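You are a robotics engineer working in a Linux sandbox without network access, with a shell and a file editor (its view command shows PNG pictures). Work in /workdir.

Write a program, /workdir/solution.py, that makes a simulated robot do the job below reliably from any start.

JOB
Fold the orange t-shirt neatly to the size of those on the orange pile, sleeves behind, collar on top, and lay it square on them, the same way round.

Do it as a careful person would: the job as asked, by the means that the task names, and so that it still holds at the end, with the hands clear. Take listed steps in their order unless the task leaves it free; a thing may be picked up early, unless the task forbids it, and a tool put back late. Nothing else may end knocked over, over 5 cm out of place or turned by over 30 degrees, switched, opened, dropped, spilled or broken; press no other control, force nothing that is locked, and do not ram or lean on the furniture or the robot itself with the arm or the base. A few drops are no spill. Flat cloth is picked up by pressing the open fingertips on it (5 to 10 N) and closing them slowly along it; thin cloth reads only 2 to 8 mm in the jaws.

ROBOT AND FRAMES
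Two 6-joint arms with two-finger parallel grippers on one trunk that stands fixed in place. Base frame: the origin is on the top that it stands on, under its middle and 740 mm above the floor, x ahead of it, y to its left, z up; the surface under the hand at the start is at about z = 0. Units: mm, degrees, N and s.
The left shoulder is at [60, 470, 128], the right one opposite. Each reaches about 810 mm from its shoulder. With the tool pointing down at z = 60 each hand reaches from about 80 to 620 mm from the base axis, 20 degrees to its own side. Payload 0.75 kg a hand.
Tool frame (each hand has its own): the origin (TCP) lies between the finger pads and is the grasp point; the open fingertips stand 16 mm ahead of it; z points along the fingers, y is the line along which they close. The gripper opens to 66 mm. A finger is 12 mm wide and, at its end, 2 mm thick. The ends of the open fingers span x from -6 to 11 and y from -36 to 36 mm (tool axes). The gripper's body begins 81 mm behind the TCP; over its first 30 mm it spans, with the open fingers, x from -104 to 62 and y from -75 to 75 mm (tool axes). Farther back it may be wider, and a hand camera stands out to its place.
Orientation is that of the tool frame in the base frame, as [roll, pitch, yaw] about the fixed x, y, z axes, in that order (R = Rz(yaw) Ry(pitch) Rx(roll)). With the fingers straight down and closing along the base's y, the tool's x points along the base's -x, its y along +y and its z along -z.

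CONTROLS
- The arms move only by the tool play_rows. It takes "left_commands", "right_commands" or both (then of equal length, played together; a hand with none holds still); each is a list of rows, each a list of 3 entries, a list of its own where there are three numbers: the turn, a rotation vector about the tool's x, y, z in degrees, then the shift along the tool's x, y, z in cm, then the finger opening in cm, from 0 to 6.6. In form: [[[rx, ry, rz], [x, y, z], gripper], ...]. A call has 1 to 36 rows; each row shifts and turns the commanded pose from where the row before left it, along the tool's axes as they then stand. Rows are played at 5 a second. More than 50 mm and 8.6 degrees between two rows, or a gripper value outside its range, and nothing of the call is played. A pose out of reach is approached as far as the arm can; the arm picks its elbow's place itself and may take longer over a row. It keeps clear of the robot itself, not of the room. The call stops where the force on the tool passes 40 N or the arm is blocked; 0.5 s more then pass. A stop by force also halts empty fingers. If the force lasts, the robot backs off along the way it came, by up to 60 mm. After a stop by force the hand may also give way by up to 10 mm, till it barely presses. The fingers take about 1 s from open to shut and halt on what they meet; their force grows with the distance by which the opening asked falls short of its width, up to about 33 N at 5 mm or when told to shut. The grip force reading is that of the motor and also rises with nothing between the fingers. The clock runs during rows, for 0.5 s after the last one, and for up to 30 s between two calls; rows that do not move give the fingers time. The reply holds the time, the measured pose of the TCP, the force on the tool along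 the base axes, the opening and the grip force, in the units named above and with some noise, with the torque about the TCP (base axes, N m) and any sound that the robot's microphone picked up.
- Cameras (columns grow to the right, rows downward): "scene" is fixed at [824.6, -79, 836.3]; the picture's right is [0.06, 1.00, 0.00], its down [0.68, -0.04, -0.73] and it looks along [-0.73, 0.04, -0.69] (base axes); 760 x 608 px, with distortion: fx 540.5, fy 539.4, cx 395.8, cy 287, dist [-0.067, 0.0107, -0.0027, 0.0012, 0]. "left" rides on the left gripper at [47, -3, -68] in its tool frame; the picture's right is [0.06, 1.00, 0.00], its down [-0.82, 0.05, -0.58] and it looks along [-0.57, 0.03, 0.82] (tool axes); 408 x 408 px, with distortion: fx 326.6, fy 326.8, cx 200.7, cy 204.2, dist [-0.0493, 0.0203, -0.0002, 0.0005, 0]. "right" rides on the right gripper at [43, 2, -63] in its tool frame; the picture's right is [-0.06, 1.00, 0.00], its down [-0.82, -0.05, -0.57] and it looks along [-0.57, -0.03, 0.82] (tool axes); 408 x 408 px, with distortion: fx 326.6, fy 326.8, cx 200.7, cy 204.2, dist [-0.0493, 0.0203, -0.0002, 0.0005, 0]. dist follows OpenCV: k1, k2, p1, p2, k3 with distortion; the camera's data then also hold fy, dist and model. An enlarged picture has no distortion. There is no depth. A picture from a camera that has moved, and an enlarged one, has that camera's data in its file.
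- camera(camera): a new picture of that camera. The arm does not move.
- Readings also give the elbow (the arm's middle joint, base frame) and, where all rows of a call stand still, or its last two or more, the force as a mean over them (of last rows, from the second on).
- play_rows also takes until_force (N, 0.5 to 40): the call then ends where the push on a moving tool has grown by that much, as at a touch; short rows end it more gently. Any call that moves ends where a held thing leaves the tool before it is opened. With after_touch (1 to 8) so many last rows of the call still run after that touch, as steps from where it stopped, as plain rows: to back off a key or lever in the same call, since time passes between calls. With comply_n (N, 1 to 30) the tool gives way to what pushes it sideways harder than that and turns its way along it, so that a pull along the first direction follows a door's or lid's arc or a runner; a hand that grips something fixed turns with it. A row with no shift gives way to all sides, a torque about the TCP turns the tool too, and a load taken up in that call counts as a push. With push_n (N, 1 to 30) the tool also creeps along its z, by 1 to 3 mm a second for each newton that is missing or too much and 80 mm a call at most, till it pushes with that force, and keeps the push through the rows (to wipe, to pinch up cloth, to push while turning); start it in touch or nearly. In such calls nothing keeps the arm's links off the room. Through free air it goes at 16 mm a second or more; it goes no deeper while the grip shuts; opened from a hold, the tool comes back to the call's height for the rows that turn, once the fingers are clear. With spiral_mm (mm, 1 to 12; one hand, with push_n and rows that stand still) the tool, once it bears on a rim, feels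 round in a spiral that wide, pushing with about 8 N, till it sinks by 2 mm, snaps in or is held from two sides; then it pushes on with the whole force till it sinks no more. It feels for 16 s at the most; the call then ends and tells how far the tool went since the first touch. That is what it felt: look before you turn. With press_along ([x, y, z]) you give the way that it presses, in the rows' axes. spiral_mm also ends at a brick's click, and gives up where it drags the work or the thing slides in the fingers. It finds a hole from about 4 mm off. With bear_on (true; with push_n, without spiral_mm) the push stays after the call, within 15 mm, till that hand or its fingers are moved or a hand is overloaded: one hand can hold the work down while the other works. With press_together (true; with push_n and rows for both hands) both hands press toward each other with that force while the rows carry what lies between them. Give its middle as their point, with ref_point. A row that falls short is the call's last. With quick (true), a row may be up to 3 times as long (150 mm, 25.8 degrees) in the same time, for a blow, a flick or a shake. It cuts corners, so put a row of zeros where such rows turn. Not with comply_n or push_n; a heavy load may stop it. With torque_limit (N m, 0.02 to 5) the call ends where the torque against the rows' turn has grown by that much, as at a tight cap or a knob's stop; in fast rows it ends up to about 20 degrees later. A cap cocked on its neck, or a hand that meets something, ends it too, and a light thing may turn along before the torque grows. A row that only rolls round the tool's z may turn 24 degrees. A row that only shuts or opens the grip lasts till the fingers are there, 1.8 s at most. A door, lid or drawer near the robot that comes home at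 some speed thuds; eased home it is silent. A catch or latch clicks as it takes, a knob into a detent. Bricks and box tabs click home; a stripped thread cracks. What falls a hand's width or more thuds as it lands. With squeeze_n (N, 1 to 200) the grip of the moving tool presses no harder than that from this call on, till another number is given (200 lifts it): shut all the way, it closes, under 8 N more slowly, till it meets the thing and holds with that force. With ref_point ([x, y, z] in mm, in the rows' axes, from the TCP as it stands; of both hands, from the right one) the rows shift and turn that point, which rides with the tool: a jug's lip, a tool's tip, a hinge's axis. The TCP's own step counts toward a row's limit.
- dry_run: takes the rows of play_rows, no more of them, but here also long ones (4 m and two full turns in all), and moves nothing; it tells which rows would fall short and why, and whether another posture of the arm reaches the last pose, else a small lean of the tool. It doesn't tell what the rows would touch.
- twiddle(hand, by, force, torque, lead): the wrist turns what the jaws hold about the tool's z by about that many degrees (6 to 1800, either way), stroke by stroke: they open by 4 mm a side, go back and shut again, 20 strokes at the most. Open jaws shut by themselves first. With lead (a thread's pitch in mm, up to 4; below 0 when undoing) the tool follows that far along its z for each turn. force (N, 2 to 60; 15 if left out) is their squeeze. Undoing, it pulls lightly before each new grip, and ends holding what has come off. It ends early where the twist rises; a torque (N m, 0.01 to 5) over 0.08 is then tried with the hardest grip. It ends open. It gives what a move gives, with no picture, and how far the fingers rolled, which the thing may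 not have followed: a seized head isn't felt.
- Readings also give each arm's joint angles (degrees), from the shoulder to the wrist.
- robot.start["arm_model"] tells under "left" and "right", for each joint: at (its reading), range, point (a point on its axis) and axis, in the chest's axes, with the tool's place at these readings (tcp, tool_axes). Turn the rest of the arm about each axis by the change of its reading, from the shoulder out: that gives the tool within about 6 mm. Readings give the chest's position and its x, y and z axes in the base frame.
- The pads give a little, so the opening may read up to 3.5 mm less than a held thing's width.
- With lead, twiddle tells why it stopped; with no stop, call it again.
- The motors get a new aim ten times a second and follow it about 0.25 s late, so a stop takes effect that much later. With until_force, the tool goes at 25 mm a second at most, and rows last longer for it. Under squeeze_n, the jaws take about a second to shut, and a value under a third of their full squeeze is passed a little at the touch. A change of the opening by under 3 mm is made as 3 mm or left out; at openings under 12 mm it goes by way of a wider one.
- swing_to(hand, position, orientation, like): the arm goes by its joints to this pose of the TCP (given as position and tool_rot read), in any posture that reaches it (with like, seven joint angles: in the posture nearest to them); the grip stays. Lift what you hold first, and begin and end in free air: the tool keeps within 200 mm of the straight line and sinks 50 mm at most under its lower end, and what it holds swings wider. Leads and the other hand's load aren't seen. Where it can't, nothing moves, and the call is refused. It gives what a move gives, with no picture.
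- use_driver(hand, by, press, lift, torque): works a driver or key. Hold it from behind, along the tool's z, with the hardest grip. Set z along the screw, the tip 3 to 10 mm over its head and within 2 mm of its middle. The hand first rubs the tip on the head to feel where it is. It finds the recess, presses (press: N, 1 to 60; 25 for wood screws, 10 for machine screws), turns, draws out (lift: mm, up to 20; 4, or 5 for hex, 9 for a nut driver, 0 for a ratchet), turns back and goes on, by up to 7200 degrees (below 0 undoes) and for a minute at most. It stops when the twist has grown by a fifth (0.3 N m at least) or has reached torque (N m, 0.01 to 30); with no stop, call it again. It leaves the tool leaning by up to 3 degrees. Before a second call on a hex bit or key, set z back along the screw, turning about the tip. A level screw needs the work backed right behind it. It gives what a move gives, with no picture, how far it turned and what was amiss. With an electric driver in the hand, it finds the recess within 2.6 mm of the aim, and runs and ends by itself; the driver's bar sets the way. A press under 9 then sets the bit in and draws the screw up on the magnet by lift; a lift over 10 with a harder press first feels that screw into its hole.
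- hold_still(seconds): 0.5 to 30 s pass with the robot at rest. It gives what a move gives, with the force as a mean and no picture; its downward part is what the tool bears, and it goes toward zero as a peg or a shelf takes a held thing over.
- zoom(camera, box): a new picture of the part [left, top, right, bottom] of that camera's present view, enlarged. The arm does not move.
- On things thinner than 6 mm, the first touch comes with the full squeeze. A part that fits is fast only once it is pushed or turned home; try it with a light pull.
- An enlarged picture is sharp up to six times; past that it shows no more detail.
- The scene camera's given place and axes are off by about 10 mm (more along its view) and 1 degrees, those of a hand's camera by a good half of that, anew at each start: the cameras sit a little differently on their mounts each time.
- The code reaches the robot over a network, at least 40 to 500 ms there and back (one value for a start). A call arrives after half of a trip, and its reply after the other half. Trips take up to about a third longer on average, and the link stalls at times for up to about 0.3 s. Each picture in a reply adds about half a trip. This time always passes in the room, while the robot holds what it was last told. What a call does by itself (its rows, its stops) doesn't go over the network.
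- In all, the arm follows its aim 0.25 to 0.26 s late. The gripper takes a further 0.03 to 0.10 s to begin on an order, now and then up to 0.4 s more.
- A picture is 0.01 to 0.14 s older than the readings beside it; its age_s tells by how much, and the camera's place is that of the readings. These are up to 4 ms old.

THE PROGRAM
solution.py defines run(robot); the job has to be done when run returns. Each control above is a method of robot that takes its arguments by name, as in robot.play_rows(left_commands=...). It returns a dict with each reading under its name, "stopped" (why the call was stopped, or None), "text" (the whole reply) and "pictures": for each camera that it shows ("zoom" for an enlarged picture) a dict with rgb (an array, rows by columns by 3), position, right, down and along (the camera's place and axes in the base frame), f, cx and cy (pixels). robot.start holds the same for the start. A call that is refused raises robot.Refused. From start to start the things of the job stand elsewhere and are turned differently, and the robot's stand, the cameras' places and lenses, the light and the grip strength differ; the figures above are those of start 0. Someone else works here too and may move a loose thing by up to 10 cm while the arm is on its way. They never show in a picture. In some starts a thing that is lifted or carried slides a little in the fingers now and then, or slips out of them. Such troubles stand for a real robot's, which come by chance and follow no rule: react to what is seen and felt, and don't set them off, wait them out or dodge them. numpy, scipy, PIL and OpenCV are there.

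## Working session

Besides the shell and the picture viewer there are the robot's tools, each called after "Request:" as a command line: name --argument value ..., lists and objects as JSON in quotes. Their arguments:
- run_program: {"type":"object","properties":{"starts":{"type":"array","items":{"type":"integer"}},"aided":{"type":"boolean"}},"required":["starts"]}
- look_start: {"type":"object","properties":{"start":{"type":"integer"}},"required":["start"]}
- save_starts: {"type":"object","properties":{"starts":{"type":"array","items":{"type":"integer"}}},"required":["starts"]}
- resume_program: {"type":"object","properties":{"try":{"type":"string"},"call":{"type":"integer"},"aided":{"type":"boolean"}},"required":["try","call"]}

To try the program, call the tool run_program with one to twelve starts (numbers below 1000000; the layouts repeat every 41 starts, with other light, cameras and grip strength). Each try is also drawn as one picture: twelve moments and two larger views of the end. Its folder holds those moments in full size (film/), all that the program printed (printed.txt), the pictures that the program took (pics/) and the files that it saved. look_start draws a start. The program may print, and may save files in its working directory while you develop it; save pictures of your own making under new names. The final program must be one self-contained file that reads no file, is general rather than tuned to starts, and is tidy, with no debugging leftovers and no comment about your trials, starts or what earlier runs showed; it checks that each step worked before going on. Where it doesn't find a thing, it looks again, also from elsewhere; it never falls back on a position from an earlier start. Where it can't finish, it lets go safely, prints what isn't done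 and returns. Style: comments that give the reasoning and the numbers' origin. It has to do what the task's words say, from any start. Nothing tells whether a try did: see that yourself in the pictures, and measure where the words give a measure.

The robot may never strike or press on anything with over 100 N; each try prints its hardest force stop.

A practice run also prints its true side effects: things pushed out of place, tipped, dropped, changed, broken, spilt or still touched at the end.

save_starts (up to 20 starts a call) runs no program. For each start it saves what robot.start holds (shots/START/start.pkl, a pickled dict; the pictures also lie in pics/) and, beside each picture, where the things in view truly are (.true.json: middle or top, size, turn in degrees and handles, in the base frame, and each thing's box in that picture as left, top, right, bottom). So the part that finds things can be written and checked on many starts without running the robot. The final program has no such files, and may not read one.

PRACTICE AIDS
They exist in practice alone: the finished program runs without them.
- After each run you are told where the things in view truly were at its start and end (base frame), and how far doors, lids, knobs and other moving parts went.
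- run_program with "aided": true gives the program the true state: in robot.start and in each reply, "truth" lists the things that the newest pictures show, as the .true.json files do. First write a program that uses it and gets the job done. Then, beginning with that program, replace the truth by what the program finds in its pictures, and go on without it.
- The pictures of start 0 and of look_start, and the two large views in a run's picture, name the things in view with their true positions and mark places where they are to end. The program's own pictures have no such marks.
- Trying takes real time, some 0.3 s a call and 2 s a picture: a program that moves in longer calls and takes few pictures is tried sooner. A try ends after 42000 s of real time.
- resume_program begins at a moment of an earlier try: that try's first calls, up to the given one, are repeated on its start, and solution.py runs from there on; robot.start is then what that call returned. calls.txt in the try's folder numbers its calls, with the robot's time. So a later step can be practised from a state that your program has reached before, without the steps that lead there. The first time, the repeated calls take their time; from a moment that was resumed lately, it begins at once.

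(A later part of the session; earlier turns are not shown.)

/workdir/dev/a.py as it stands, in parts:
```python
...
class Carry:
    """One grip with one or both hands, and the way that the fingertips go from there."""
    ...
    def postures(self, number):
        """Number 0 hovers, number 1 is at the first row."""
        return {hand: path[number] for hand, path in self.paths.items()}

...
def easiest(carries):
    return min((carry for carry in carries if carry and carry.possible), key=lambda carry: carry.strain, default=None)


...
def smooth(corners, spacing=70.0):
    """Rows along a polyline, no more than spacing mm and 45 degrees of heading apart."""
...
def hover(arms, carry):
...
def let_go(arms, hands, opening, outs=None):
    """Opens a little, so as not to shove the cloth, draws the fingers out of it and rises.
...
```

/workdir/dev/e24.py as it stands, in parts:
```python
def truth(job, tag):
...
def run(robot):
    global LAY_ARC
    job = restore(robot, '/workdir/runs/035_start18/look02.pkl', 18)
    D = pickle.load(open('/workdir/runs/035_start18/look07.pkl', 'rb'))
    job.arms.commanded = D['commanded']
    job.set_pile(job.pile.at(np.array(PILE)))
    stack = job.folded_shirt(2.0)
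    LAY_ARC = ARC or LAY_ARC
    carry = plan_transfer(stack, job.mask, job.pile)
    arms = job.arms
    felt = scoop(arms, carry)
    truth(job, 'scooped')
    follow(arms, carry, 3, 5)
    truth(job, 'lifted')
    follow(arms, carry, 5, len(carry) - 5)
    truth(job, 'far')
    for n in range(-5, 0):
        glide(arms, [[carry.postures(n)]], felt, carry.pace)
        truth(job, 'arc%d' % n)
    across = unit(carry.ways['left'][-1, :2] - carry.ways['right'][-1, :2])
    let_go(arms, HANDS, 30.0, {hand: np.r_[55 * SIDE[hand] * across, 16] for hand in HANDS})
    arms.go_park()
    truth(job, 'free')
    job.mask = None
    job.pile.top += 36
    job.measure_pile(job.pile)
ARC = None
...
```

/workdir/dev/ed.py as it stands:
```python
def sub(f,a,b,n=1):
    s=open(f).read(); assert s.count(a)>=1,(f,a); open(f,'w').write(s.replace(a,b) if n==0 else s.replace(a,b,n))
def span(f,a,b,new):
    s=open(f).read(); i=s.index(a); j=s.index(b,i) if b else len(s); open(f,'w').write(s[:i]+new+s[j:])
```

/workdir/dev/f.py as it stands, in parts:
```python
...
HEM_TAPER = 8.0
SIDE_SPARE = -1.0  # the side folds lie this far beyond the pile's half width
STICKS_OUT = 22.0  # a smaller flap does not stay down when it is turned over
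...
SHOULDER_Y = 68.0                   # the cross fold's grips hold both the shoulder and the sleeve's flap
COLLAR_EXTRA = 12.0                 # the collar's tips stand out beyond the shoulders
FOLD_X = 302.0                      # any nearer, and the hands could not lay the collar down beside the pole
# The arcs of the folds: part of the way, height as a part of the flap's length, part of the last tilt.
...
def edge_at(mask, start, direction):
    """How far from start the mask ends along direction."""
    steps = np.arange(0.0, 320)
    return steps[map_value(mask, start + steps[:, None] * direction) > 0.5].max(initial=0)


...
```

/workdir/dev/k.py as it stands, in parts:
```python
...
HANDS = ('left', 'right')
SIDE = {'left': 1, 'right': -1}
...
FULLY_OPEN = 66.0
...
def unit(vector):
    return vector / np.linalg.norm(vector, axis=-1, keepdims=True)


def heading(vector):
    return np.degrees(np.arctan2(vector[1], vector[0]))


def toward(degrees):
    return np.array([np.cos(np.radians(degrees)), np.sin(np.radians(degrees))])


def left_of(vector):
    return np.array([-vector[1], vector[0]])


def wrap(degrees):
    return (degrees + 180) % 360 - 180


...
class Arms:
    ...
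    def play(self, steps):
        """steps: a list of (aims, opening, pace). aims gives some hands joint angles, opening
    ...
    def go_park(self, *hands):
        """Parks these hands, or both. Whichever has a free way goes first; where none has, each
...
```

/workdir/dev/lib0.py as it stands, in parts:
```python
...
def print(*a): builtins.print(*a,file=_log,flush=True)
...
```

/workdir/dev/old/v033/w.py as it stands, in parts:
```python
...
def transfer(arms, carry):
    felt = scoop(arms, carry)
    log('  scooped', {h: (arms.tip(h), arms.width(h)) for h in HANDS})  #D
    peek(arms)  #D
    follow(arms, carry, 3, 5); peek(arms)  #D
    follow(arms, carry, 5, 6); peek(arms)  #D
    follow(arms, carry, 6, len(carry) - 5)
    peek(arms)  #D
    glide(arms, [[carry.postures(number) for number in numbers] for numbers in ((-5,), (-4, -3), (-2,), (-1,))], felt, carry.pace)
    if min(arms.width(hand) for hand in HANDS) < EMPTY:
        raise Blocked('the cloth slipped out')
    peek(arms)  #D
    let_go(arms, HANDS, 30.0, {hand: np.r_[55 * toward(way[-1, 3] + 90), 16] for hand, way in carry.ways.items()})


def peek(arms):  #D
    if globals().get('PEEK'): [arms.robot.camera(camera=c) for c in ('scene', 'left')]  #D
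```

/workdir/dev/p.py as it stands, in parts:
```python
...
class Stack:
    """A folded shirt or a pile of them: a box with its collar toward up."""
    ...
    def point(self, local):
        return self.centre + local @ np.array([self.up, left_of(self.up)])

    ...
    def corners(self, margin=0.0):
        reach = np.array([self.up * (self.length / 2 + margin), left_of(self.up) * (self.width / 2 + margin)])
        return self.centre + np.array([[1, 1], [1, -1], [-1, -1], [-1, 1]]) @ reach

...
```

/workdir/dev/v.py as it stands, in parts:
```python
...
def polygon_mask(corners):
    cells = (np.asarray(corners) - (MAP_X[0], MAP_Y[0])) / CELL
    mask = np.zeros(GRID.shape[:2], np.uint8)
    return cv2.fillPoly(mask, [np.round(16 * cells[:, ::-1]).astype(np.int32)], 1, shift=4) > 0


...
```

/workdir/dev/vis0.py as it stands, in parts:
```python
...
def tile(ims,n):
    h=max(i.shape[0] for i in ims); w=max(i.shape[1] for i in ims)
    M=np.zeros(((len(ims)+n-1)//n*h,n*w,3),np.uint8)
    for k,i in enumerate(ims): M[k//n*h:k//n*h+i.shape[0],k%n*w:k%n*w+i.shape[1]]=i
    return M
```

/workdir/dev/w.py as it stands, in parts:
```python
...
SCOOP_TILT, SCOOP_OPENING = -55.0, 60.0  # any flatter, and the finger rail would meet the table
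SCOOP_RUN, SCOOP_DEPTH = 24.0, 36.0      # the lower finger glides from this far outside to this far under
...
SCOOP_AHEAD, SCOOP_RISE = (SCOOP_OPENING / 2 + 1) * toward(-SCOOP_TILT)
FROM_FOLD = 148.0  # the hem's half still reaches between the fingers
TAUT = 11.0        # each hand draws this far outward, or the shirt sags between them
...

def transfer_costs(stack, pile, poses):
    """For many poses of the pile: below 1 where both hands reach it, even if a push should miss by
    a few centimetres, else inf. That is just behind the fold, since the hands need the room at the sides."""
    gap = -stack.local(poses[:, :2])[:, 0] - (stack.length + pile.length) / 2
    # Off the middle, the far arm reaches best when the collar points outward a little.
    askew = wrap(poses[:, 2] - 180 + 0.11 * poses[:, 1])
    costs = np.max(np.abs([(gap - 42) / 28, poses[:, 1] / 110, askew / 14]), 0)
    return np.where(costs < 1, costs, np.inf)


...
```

```bash
cd /workdir/dev; grep -E "TRUTH|piles" ../runs/036_start18/log.txt | cut -c1-300; cat > sn.py <<'E'
import cv2,numpy as np,glob,sys
d=sys.argv[1]; x0,y0,x1,y1=map(int,sys.argv[2:6]); k=float(sys.argv[6]); cols=int(sys.argv[7])
ims=[cv2.resize(cv2.imread(f)[y0:y1,x0:x1],None,fx=k,fy=k,interpolation=cv2.INTER_CUBIC) for f in sorted(glob.glob(f'/workdir/runs/{d}/scene*.png'))]
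while len(ims)%cols: ims.append(ims[0]*0)
cv2.imwrite('/tmp/b.png',np.vstack([np.hstack(ims[i:i+cols]) for i in range(0,len(ims),cols)]))
E
python sn.py 036_start18 300 250 620 600 1.5 4
```

```text
TRUTH scooped tips [157.7 -13.4  29.8] mid [198.0, -9.0, 23.0] top 59.0 neck [99.0, 0.0, 12.0] [[76, 31, 32], [103, -84, 39], [298, -86, 14], [285, 78, 15]] own [[126, -26, 15], [126, -17, 16], [175, 25, 35], [184, -44, 34]]
   piles [[442.0, 97.0, 10.0], [451.0, 96.0, 31.0]]
TRUTH lifted tips [167.2 -13.2 139.2] mid [192.0, -9.0, 113.0] top 168.0 neck [111.0, -1.0, 120.0] [[86, 39, 142], [112, -88, 149], [258, -87, 53], [240, 75, 46]] own [[134, -34, 125], [133, -15, 122], [186, 33, 143], [193, -50, 142]]
   piles [[451.0, 96.0, 31.0], [442.0, 97.0, 10.0]]
TRUTH far tips [539.   95.1 214.9] mid [562.0, 100.0, 190.0] top 244.0 neck [484.0, 115.0, 199.0] [[457, 144, 222], [474, 37, 214], [619, 19, 129], [613, 183, 126]] own [[509, 90, 200], [506, 94, 195], [557, 138, 222], [561, 60, 221]]
   piles [[451.0, 96.0, 31.0], [442.0, 97.0, 10.0]]
TRUTH arc-5 tips [534.5  97.3 191.5] mid [556.0, 102.0, 165.0] top 219.0 neck [479.0, 118.0, 176.0] [[476, 171, 191], [469, 35, 193], [609, 20, 103], [607, 183, 99]] own [[500, 90, 178], [500, 98, 171], [554, 140, 197], [554, 63, 196]]
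   piles [[451.0, 96.0, 31.0], [442.0, 97.0, 10.0]]
TRUTH arc-4 tips [491.8  94.4 156.9] mid [511.0, 101.0, 130.0] top 187.0 neck [432.0, 113.0, 144.0] [[409, 144, 166], [431, 27, 164], [567, 24, 65], [555, 186, 65]] own [[456, 82, 140], [455, 94, 134], [509, 138, 164], [514, 62, 159]]
   piles [[451.0, 96.0, 31.0], [442.0, 97.0, 10.0]]
TRUTH arc-3 tips [450.5  92.7 137.5] mid [472.0, 100.0, 108.0] top 174.0 neck [389.0, 111.0, 144.0] [[394, 167, 155], [401, 19, 155], [537, 23, 45], [525, 187, 55]] own [[410, 79, 134], [410, 92, 126], [471, 136, 139], [473, 62, 131]]
   piles [[451.0, 96.0, 31.0], [442.0, 97.0, 10.0]]
TRUTH arc-2 tips [423.2  90.9 104.6] mid [452.0, 98.0, 82.0] top 149.0 neck [363.0, 106.0, 122.0] [[368, 167, 121], [380, 17, 133], [537, 23, 46], [519, 191, 49]] own [[385, 76, 110], [382, 88, 100], [441, 135, 99], [446, 59, 95]]
   piles [[451.0, 96.0, 31.0], [442.0, 97.0, 10.0]]
TRUTH arc-1 tips [410.6  90.5  79.3] mid [444.0, 97.0, 67.0] top 127.0 neck [351.0, 106.0, 100.0] [[356, 166, 99], [368, 16, 104], [536, 23, 48], [524, 187, 46]] own [[372, 76, 80], [369, 87, 76], [429, 134, 77], [433, 59, 65]]
   piles [[451.0, 96.0, 31.0], [442.0, 97.0, 10.0]]
TRUTH free tips [300.7   1.7 268.9] mid [440.0, 97.0, 59.0] top 90.0 neck [344.0, 105.0, 47.0] [[343, 174, 56], [352, 9, 58], [537, 23, 48], [524, 187, 44]] own [[366, 68, 48], [365, 89, 55], [419, 141, 70], [427, 54, 63]]
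   piles [[451.0, 96.0, 31.0], [442.0, 97.0, 10.0]]
```

View /tmp/b.png

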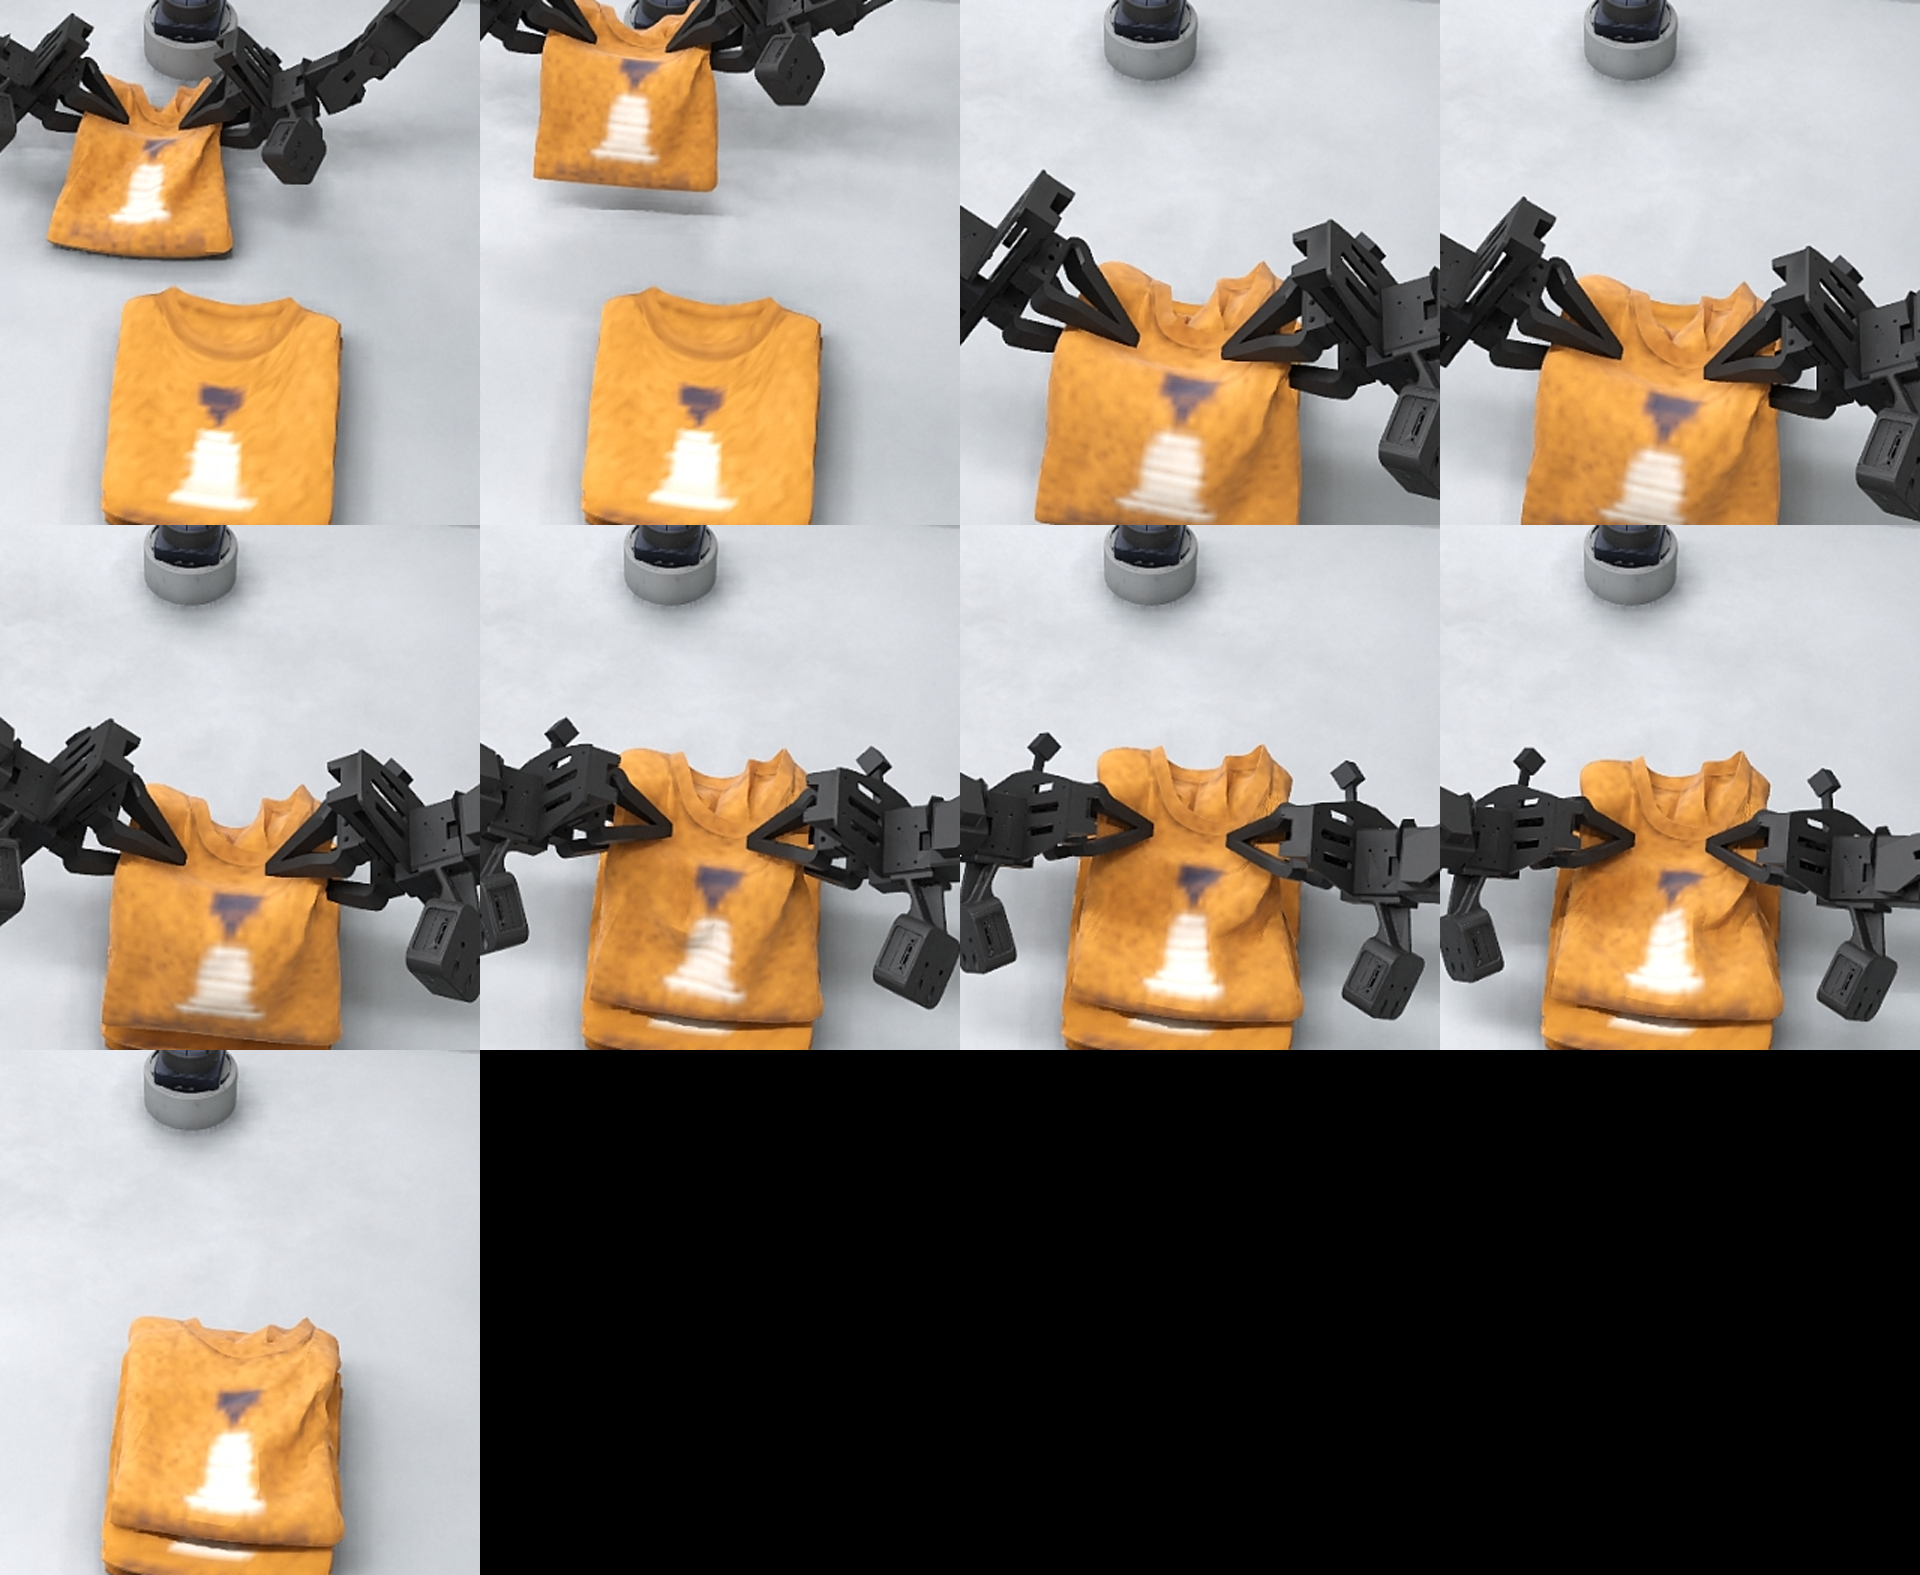

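```bash
cd /workdir/dev; export OMP_NUM_THREADS=1; python - <<'E'
from ed import *
span('w.py',"FROM_FOLD = 148.0","def transfer_costs",'''FROM_FOLD = 135.0  # the hem's half still reaches well between the fingers
TAUT = 11.0        # each hand draws this far outward, or the shirt sags between them
# The fold's end droops, by about 80 mm. On this arc it meets the pile's edge whatever its droop, and is
# then drawn taut. Rows of how far the grips are from that edge, and how high over the pile; at the
# last height the lower finger can drop, as the jaws open, without dragging the pile.
LAY_ARC = np.array([[35, 145], [45, 112], [72, 82], [102, 60], [122, 44], [FROM_FOLD + 2, 31]])
PATS_AT = (-62.0, -24.0, 18.0)  # along the shirt, where the fold and the sleeves puff it up


def plan_transfer(stack, mask, pile):
    """The Carry that takes the folded shirt from the table onto the pile, or None."""
    spine = stack.point(np.array([FROM_FOLD - stack.length / 2, 0.0]))
    first = heading(stack.up)
    last = first + wrap(heading(pile.up) - first)
    fold_end = pile.centre - (stack.length + pile.length) / 4 * pile.up
    arc = [[*(fold_end + along * pile.up), pile.top + high, last] for along, high in LAY_ARC]
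    poses = np.vstack([[*spine, 70, first], [*(spine - 20 * stack.up), 140, first],
                       smooth([[*(spine - 30 * stack.up), arc[0][2], first], arc[0]], 80), arc[1:]])
    ways = {}
    for side in (1, -1):
        out = side * left_of(stack.up)
        reach = edge_at(mask, spine, out) - SCOOP_AHEAD
        rows = [[*(spine + (reach + step) * out), SCOOP_RISE, first] for step in (SCOOP_RUN, -SCOOP_DEPTH)]
        rows += [[*((x, y) + side * (reach - SCOOP_DEPTH + TAUT * (z > 70)) * toward(angle + 90)), z, angle]
                 for x, y, z, angle in poses]
        ways['left' if out[1] > 0 else 'right'] = np.c_[np.array(rows) + [0, 0, 0, 90 * side - 90],
                                                        np.tile([0, SCOOP_TILT], (len(rows), 1))]
    return easiest([Carry(ways, SCOOP_OPENING, 22.0, (0,), give=20.0, boxes=[(pile, slice(5))])])


def plan_pats(pile, along):
    """Both hands' open fingers, laid low, press the shirt on the pile flat from both sides."""
    options = []
    for lean in (50.0, 38.0):
        ways = {}
        for side in (1, -1):
            inward = -side * left_of(pile.up)
            tip = pile.point(np.array([along, side * 36.0]))
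            ways['left' if inward[1] < 0 else 'right'] = np.array(
                [[*tip, pile.top + high, heading(inward), lean] for high in (9, 75)])
        options.append(Carry(ways, FULLY_OPEN, 16.0, (0,), level=True, give=12.0, hover_z=70.0))
    return next((carry for carry in options if carry.possible), None)


''')
sub('w.py',"""    across = unit(carry.ways['left'][-1, :2] - carry.ways['right'][-1, :2])
    let_go(arms, HANDS, 30.0, {hand: np.r_[55 * SIDE[hand] * across, 16] for hand in HANDS})""","""    let_go(arms, HANDS, 30.0, {hand: np.r_[55 * toward(way[-1, 3] + 90), 16] for hand, way in carry.ways.items()})


def pat(arms, pile):
    for along in PATS_AT:
        if carry := plan_pats(pile, along):
            with suppress(Blocked):
                hover(arms, carry)
                arms.play([(carry.postures(1), None, carry.pace), (carry.postures(2), None, 30)])""")
sub('f.py',"COLLAR_EXTRA = 12.0","COLLAR_EXTRA = 20.0")
sub('f.py',"FOLD_X = 302.0 ","FOLD_X = 310.0 ")
sub('f.py',"SIDE_SPARE = -1.0 ","SIDE_SPARE = 2.0  ")
sub('e24.py',"    LAY_ARC = ARC or LAY_ARC\n","")
sub('e24.py',"""    across = unit(carry.ways['left'][-1, :2] - carry.ways['right'][-1, :2])
    let_go(arms, HANDS, 30.0, {hand: np.r_[55 * SIDE[hand] * across, 16] for hand in HANDS})""","""    let_go(arms, HANDS, 30.0, {hand: np.r_[55 * toward(way[-1, 3] + 90), 16] for hand, way in carry.ways.items()})""")
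sub('e24.py',"    job.mask = None\n","    pat(arms, job.pile)\n    arms.go_park()\n    truth(job, 'patted')\n    job.mask = None\n")
E
cat > t17.py <<'E'
import os
os.environ['MODS']='k.py v.py c.py y.py p.py s.py a.py g.py f.py u.py w.py m.py'
exec(open('/workdir/dev/d.py').read())
from multiprocessing import Pool
def one(a):
    fx,x=a
    st=Stack(np.array([fx-112.,0]),toward(180),186,224,36); m=polygon_mask(st.corners()); out=[]
    for y in (0,40,80,120,160,200,240):
        r=''
        for d in (-40,-30,-20,-10,0,10,20):
            p=Stack(np.array([x,y*1.]),toward(180+d),180,224,42)
            r+=str(sum(plan_pats(p,a) is not None for a in PATS_AT)) if plan_transfer(st,m,p) else '.'
        out.append(r)
    return '%s %s'%(a,' '.join(out))
print('\n'.join(Pool(2).map(one,[(fx,x) for fx in (310,) for x in (330,360,390,415,430,445,460,475,490,505,520)])))
E
python t17.py; ./build.sh k.py v.py c.py y.py p.py s.py a.py g.py f.py u.py w.py m.py r.py e24.py
```

```text
(310, 330) ....33. ..333.. ...33.. ....3.. ....3.. ....32. ....2..
(310, 360) .333333 .333333 ..33333 3333332 333333. 333332. 33331..
(310, 390) .333333 .333333 3333332 3333332 333332. 33332.. 3332...
(310, 415) .233333 .333333 2333332 333332. 33333.. 3333... 2321...
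(310, 430) .233333 .233332 .33333. 233332. 33332.. 3332... 221....
(310, 445) ..23332 ..33332 .23332. .3333.. 23332.. 3332... 100....
(310, 460) ..23332 ..3333. .23332. .2332.. .333... 2331... 000....
(310, 475) ..23332 ..2332. .2333.. ..332.. .232... 232.... 00.....
(310, 490) ...232. ..2332. ..232.. .233... .232... .21.... .0.....
(310, 505) ...232. ...33.. ..232.. ..22... ..2.... .0..... .......
(310, 520) ...232. ...22.. ...3... ..22... ..2.... ....... .......
2333 ../solution.py
```

```bash
cd /workdir/dev; ls; wc -l k.py v.py c.py y.py p.py s.py a.py g.py f.py u.py w.py m.py; cat e24.py; cat build.sh
```

```text
a.py
after.sh
big.py
brief.py
build.sh
c.py
d.py
dry.pkl
e10.py
e11.py
e11lib.py
e12.py
e12lib.py
e13.py
e14.py
e15.py
e16.py
e17.py
e18.py
e19.py
e20.py
e21.py
e22.py
e23.py
e24.py
e8.py
e8lib.py
e9.py
ed.py
f.py
fake.py
fin.py
fits.py
g.py
k.py
lay.pkl
lay.py
layouts.py
lib0.py
looks.py
m.py
old
p.py
peeks.py
pushes.py
r.py
res.sh
s.py
sc.py
sn.py
t10.py
t11.py
t12.py
t13.py
t14.py
t15.py
t16.py
t17.py
t18.py
t19.py
t20.py
t21.py
t7.py
t8.py
t9.py
tr.py
tr2.py
u.py
v.py
vis0.py
w.py
y.py
z.py
   318 k.py
   199 v.py
    82 c.py
   110 y.py
   132 p.py
   110 s.py
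   293 a.py
   196 g.py
   133 f.py
   144 u.py
    98 w.py
   455 m.py
  2270 total


def truth(job, tag):
    r = job.arms.robot.camera(camera='scene')
    job.n = getattr(job, 'n', 0) + 1
    cv2.imwrite('scene%02d.png' % job.n, r['pictures']['scene']['rgb'][..., ::-1])
    for t in r.get('truth', []):
        if 'neck' in t:
            log('TRUTH', tag, 'tips', (job.arms.tip('left') + job.arms.tip('right')) / 2, 'mid', t['centre'], 'top', t['top_z'], 'neck', t['neck'], np.int32(t['corners']).tolist(), 'own', np.int32(t['own_corners']).tolist())
    log('   piles', [t['centre'] for t in r.get('truth', []) if 'folded' in t['name']])


def run(robot):
    global LAY_ARC
    job = restore(robot, '/workdir/runs/035_start18/look02.pkl', 18)
    D = pickle.load(open('/workdir/runs/035_start18/look07.pkl', 'rb'))
    job.arms.commanded = D['commanded']
    job.set_pile(job.pile.at(np.array(PILE)))
    stack = job.folded_shirt(2.0)
    carry = plan_transfer(stack, job.mask, job.pile)
    arms = job.arms
    felt = scoop(arms, carry)
    truth(job, 'scooped')
    follow(arms, carry, 3, 5)
    truth(job, 'lifted')
    follow(arms, carry, 5, len(carry) - 5)
    truth(job, 'far')
    for n in range(-5, 0):
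        glide(arms, [[carry.postures(n)]], felt, carry.pace)
        truth(job, 'arc%d' % n)
    let_go(arms, HANDS, 30.0, {hand: np.r_[55 * toward(way[-1, 3] + 90), 16] for hand, way in carry.ways.items()})
    arms.go_park()
    truth(job, 'free')
    pat(arms, job.pile)
    arms.go_park()
    truth(job, 'patted')
    job.mask = None
    job.pile.top += 36
    job.measure_pile(job.pile)
ARC = None
PILE = [456., 92.6, -177.2]
#!/bin/bash
# usage: build.sh files...   (concatenates into solution.py)
cd /workdir/dev; cat "$@" > ../solution.py; python -m py_compile ../solution.py && wc -l ../solution.py
```

```bash
cd /workdir/dev; cat w.py
```

```text
# ---------------------------------------------------------------------------
# Onto the pile
# ---------------------------------------------------------------------------
# Hung from one hand a folded shirt falls apart, and dragged it shoves the pile's top shirt off.
# So each hand slides a finger under one side, near the collar, and holds all layers there.

SCOOP_TILT, SCOOP_OPENING = -55.0, 60.0  # any flatter, and the finger rail would meet the table
SCOOP_RUN, SCOOP_DEPTH = 24.0, 36.0      # the lower finger glides from this far outside to this far under
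# From the lower fingertip to the middle between both, forward and up.
SCOOP_AHEAD, SCOOP_RISE = (SCOOP_OPENING / 2 + 1) * toward(-SCOOP_TILT)
FROM_FOLD = 135.0  # the hem's half still reaches well between the fingers
TAUT = 11.0        # each hand draws this far outward, or the shirt sags between them
# The fold's end droops, by about 80 mm. On this arc it meets the pile's edge whatever its droop, and is
# then drawn taut. Rows of how far the grips are from that edge, and how high over the pile; at the
# last height the lower finger can drop, as the jaws open, without dragging the pile.
LAY_ARC = np.array([[35, 145], [45, 112], [72, 82], [102, 60], [122, 44], [FROM_FOLD + 2, 31]])
PATS_AT = (-62.0, -24.0, 18.0)  # along the shirt, where the fold and the sleeves puff it up


def plan_transfer(stack, mask, pile):
    """The Carry that takes the folded shirt from the table onto the pile, or None."""
    spine = stack.point(np.array([FROM_FOLD - stack.length / 2, 0.0]))
    first = heading(stack.up)
    last = first + wrap(heading(pile.up) - first)
    fold_end = pile.centre - (stack.length + pile.length) / 4 * pile.up
    arc = [[*(fold_end + along * pile.up), pile.top + high, last] for along, high in LAY_ARC]
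    poses = np.vstack([[*spine, 70, first], [*(spine - 20 * stack.up), 140, first],
                       smooth([[*(spine - 30 * stack.up), arc[0][2], first], arc[0]], 80), arc[1:]])
    ways = {}
    for side in (1, -1):
        out = side * left_of(stack.up)
        reach = edge_at(mask, spine, out) - SCOOP_AHEAD
        rows = [[*(spine + (reach + step) * out), SCOOP_RISE, first] for step in (SCOOP_RUN, -SCOOP_DEPTH)]
        rows += [[*((x, y) + side * (reach - SCOOP_DEPTH + TAUT * (z > 70)) * toward(angle + 90)), z, angle]
                 for x, y, z, angle in poses]
        ways['left' if out[1] > 0 else 'right'] = np.c_[np.array(rows) + [0, 0, 0, 90 * side - 90],
                                                        np.tile([0, SCOOP_TILT], (len(rows), 1))]
    return easiest([Carry(ways, SCOOP_OPENING, 22.0, (0,), give=20.0, boxes=[(pile, slice(5))])])


def plan_pats(pile, along):
    """Both hands' open fingers, laid low, press the shirt on the pile flat from both sides."""
    options = []
    for lean in (50.0, 38.0):
        ways = {}
        for side in (1, -1):
            inward = -side * left_of(pile.up)
            tip = pile.point(np.array([along, side * 36.0]))
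            ways['left' if inward[1] < 0 else 'right'] = np.array(
                [[*tip, pile.top + high, heading(inward), lean] for high in (9, 75)])
        options.append(Carry(ways, FULLY_OPEN, 16.0, (0,), level=True, give=12.0, hover_z=70.0))
    return next((carry for carry in options if carry.possible), None)


def transfer_costs(stack, pile, poses):
    """For many poses of the pile: below 1 where both hands reach it, even if a push should miss by
    a few centimetres, else inf. That is just behind the fold, since the hands need the room at the sides."""
    gap = -stack.local(poses[:, :2])[:, 0] - (stack.length + pile.length) / 2
    # Off the middle, the far arm reaches best when the collar points outward a little.
    askew = wrap(poses[:, 2] - 180 + 0.11 * poses[:, 1])
    costs = np.max(np.abs([(gap - 42) / 28, poses[:, 1] / 110, askew / 14]), 0)
    return np.where(costs < 1, costs, np.inf)


def scoop(arms, carry):
    hover(arms, carry)
    felt = feel_table(arms, carry.postures(1))
    # A tilted finger jams if it presses while it slides, so it keeps 2 mm above the table.
    steps = [[{hand: shifted(hand, path[1], part * (carry.ways[hand][1] - carry.ways[hand][0])[:3])
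               for hand, path in carry.paths.items()}] for part in np.linspace(0, 1, 6)]
    shut(arms, glide(arms, steps, {hand: height + 2 for hand, height in felt.items()}, 8))
    return felt


def transfer(arms, carry):
    felt = scoop(arms, carry)
    log('  scooped', {h: (arms.tip(h), arms.width(h)) for h in HANDS})  #D
    try:
        follow(arms, carry, 3, len(carry) - 5)
        glide(arms, [[carry.postures(number) for number in numbers] for numbers in ((-5,), (-4, -3), (-2,), (-1,))],
              felt, carry.pace)
        check_grip(arms, HANDS)
    except Blocked:
        # What a hand still holds goes back to the bare table, the way it came.
        reached = 1 + np.argmin(distance(carry.ways['left'][:, :3], arms.tip('left')))
        arms.play([(carry.postures(number), None, carry.pace) for number in range(max(reached, 3), 2, -1)])
        raise
    let_go(arms, HANDS, 30.0, {hand: np.r_[55 * toward(way[-1, 3] + 90), 16] for hand, way in carry.ways.items()})


def pat(arms, pile):
    for along in PATS_AT:
        if carry := plan_pats(pile, along):
            with suppress(Blocked):
                hover(arms, carry)
                arms.play([(carry.postures(1), None, carry.pace), (carry.postures(2), None, 30)])
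```

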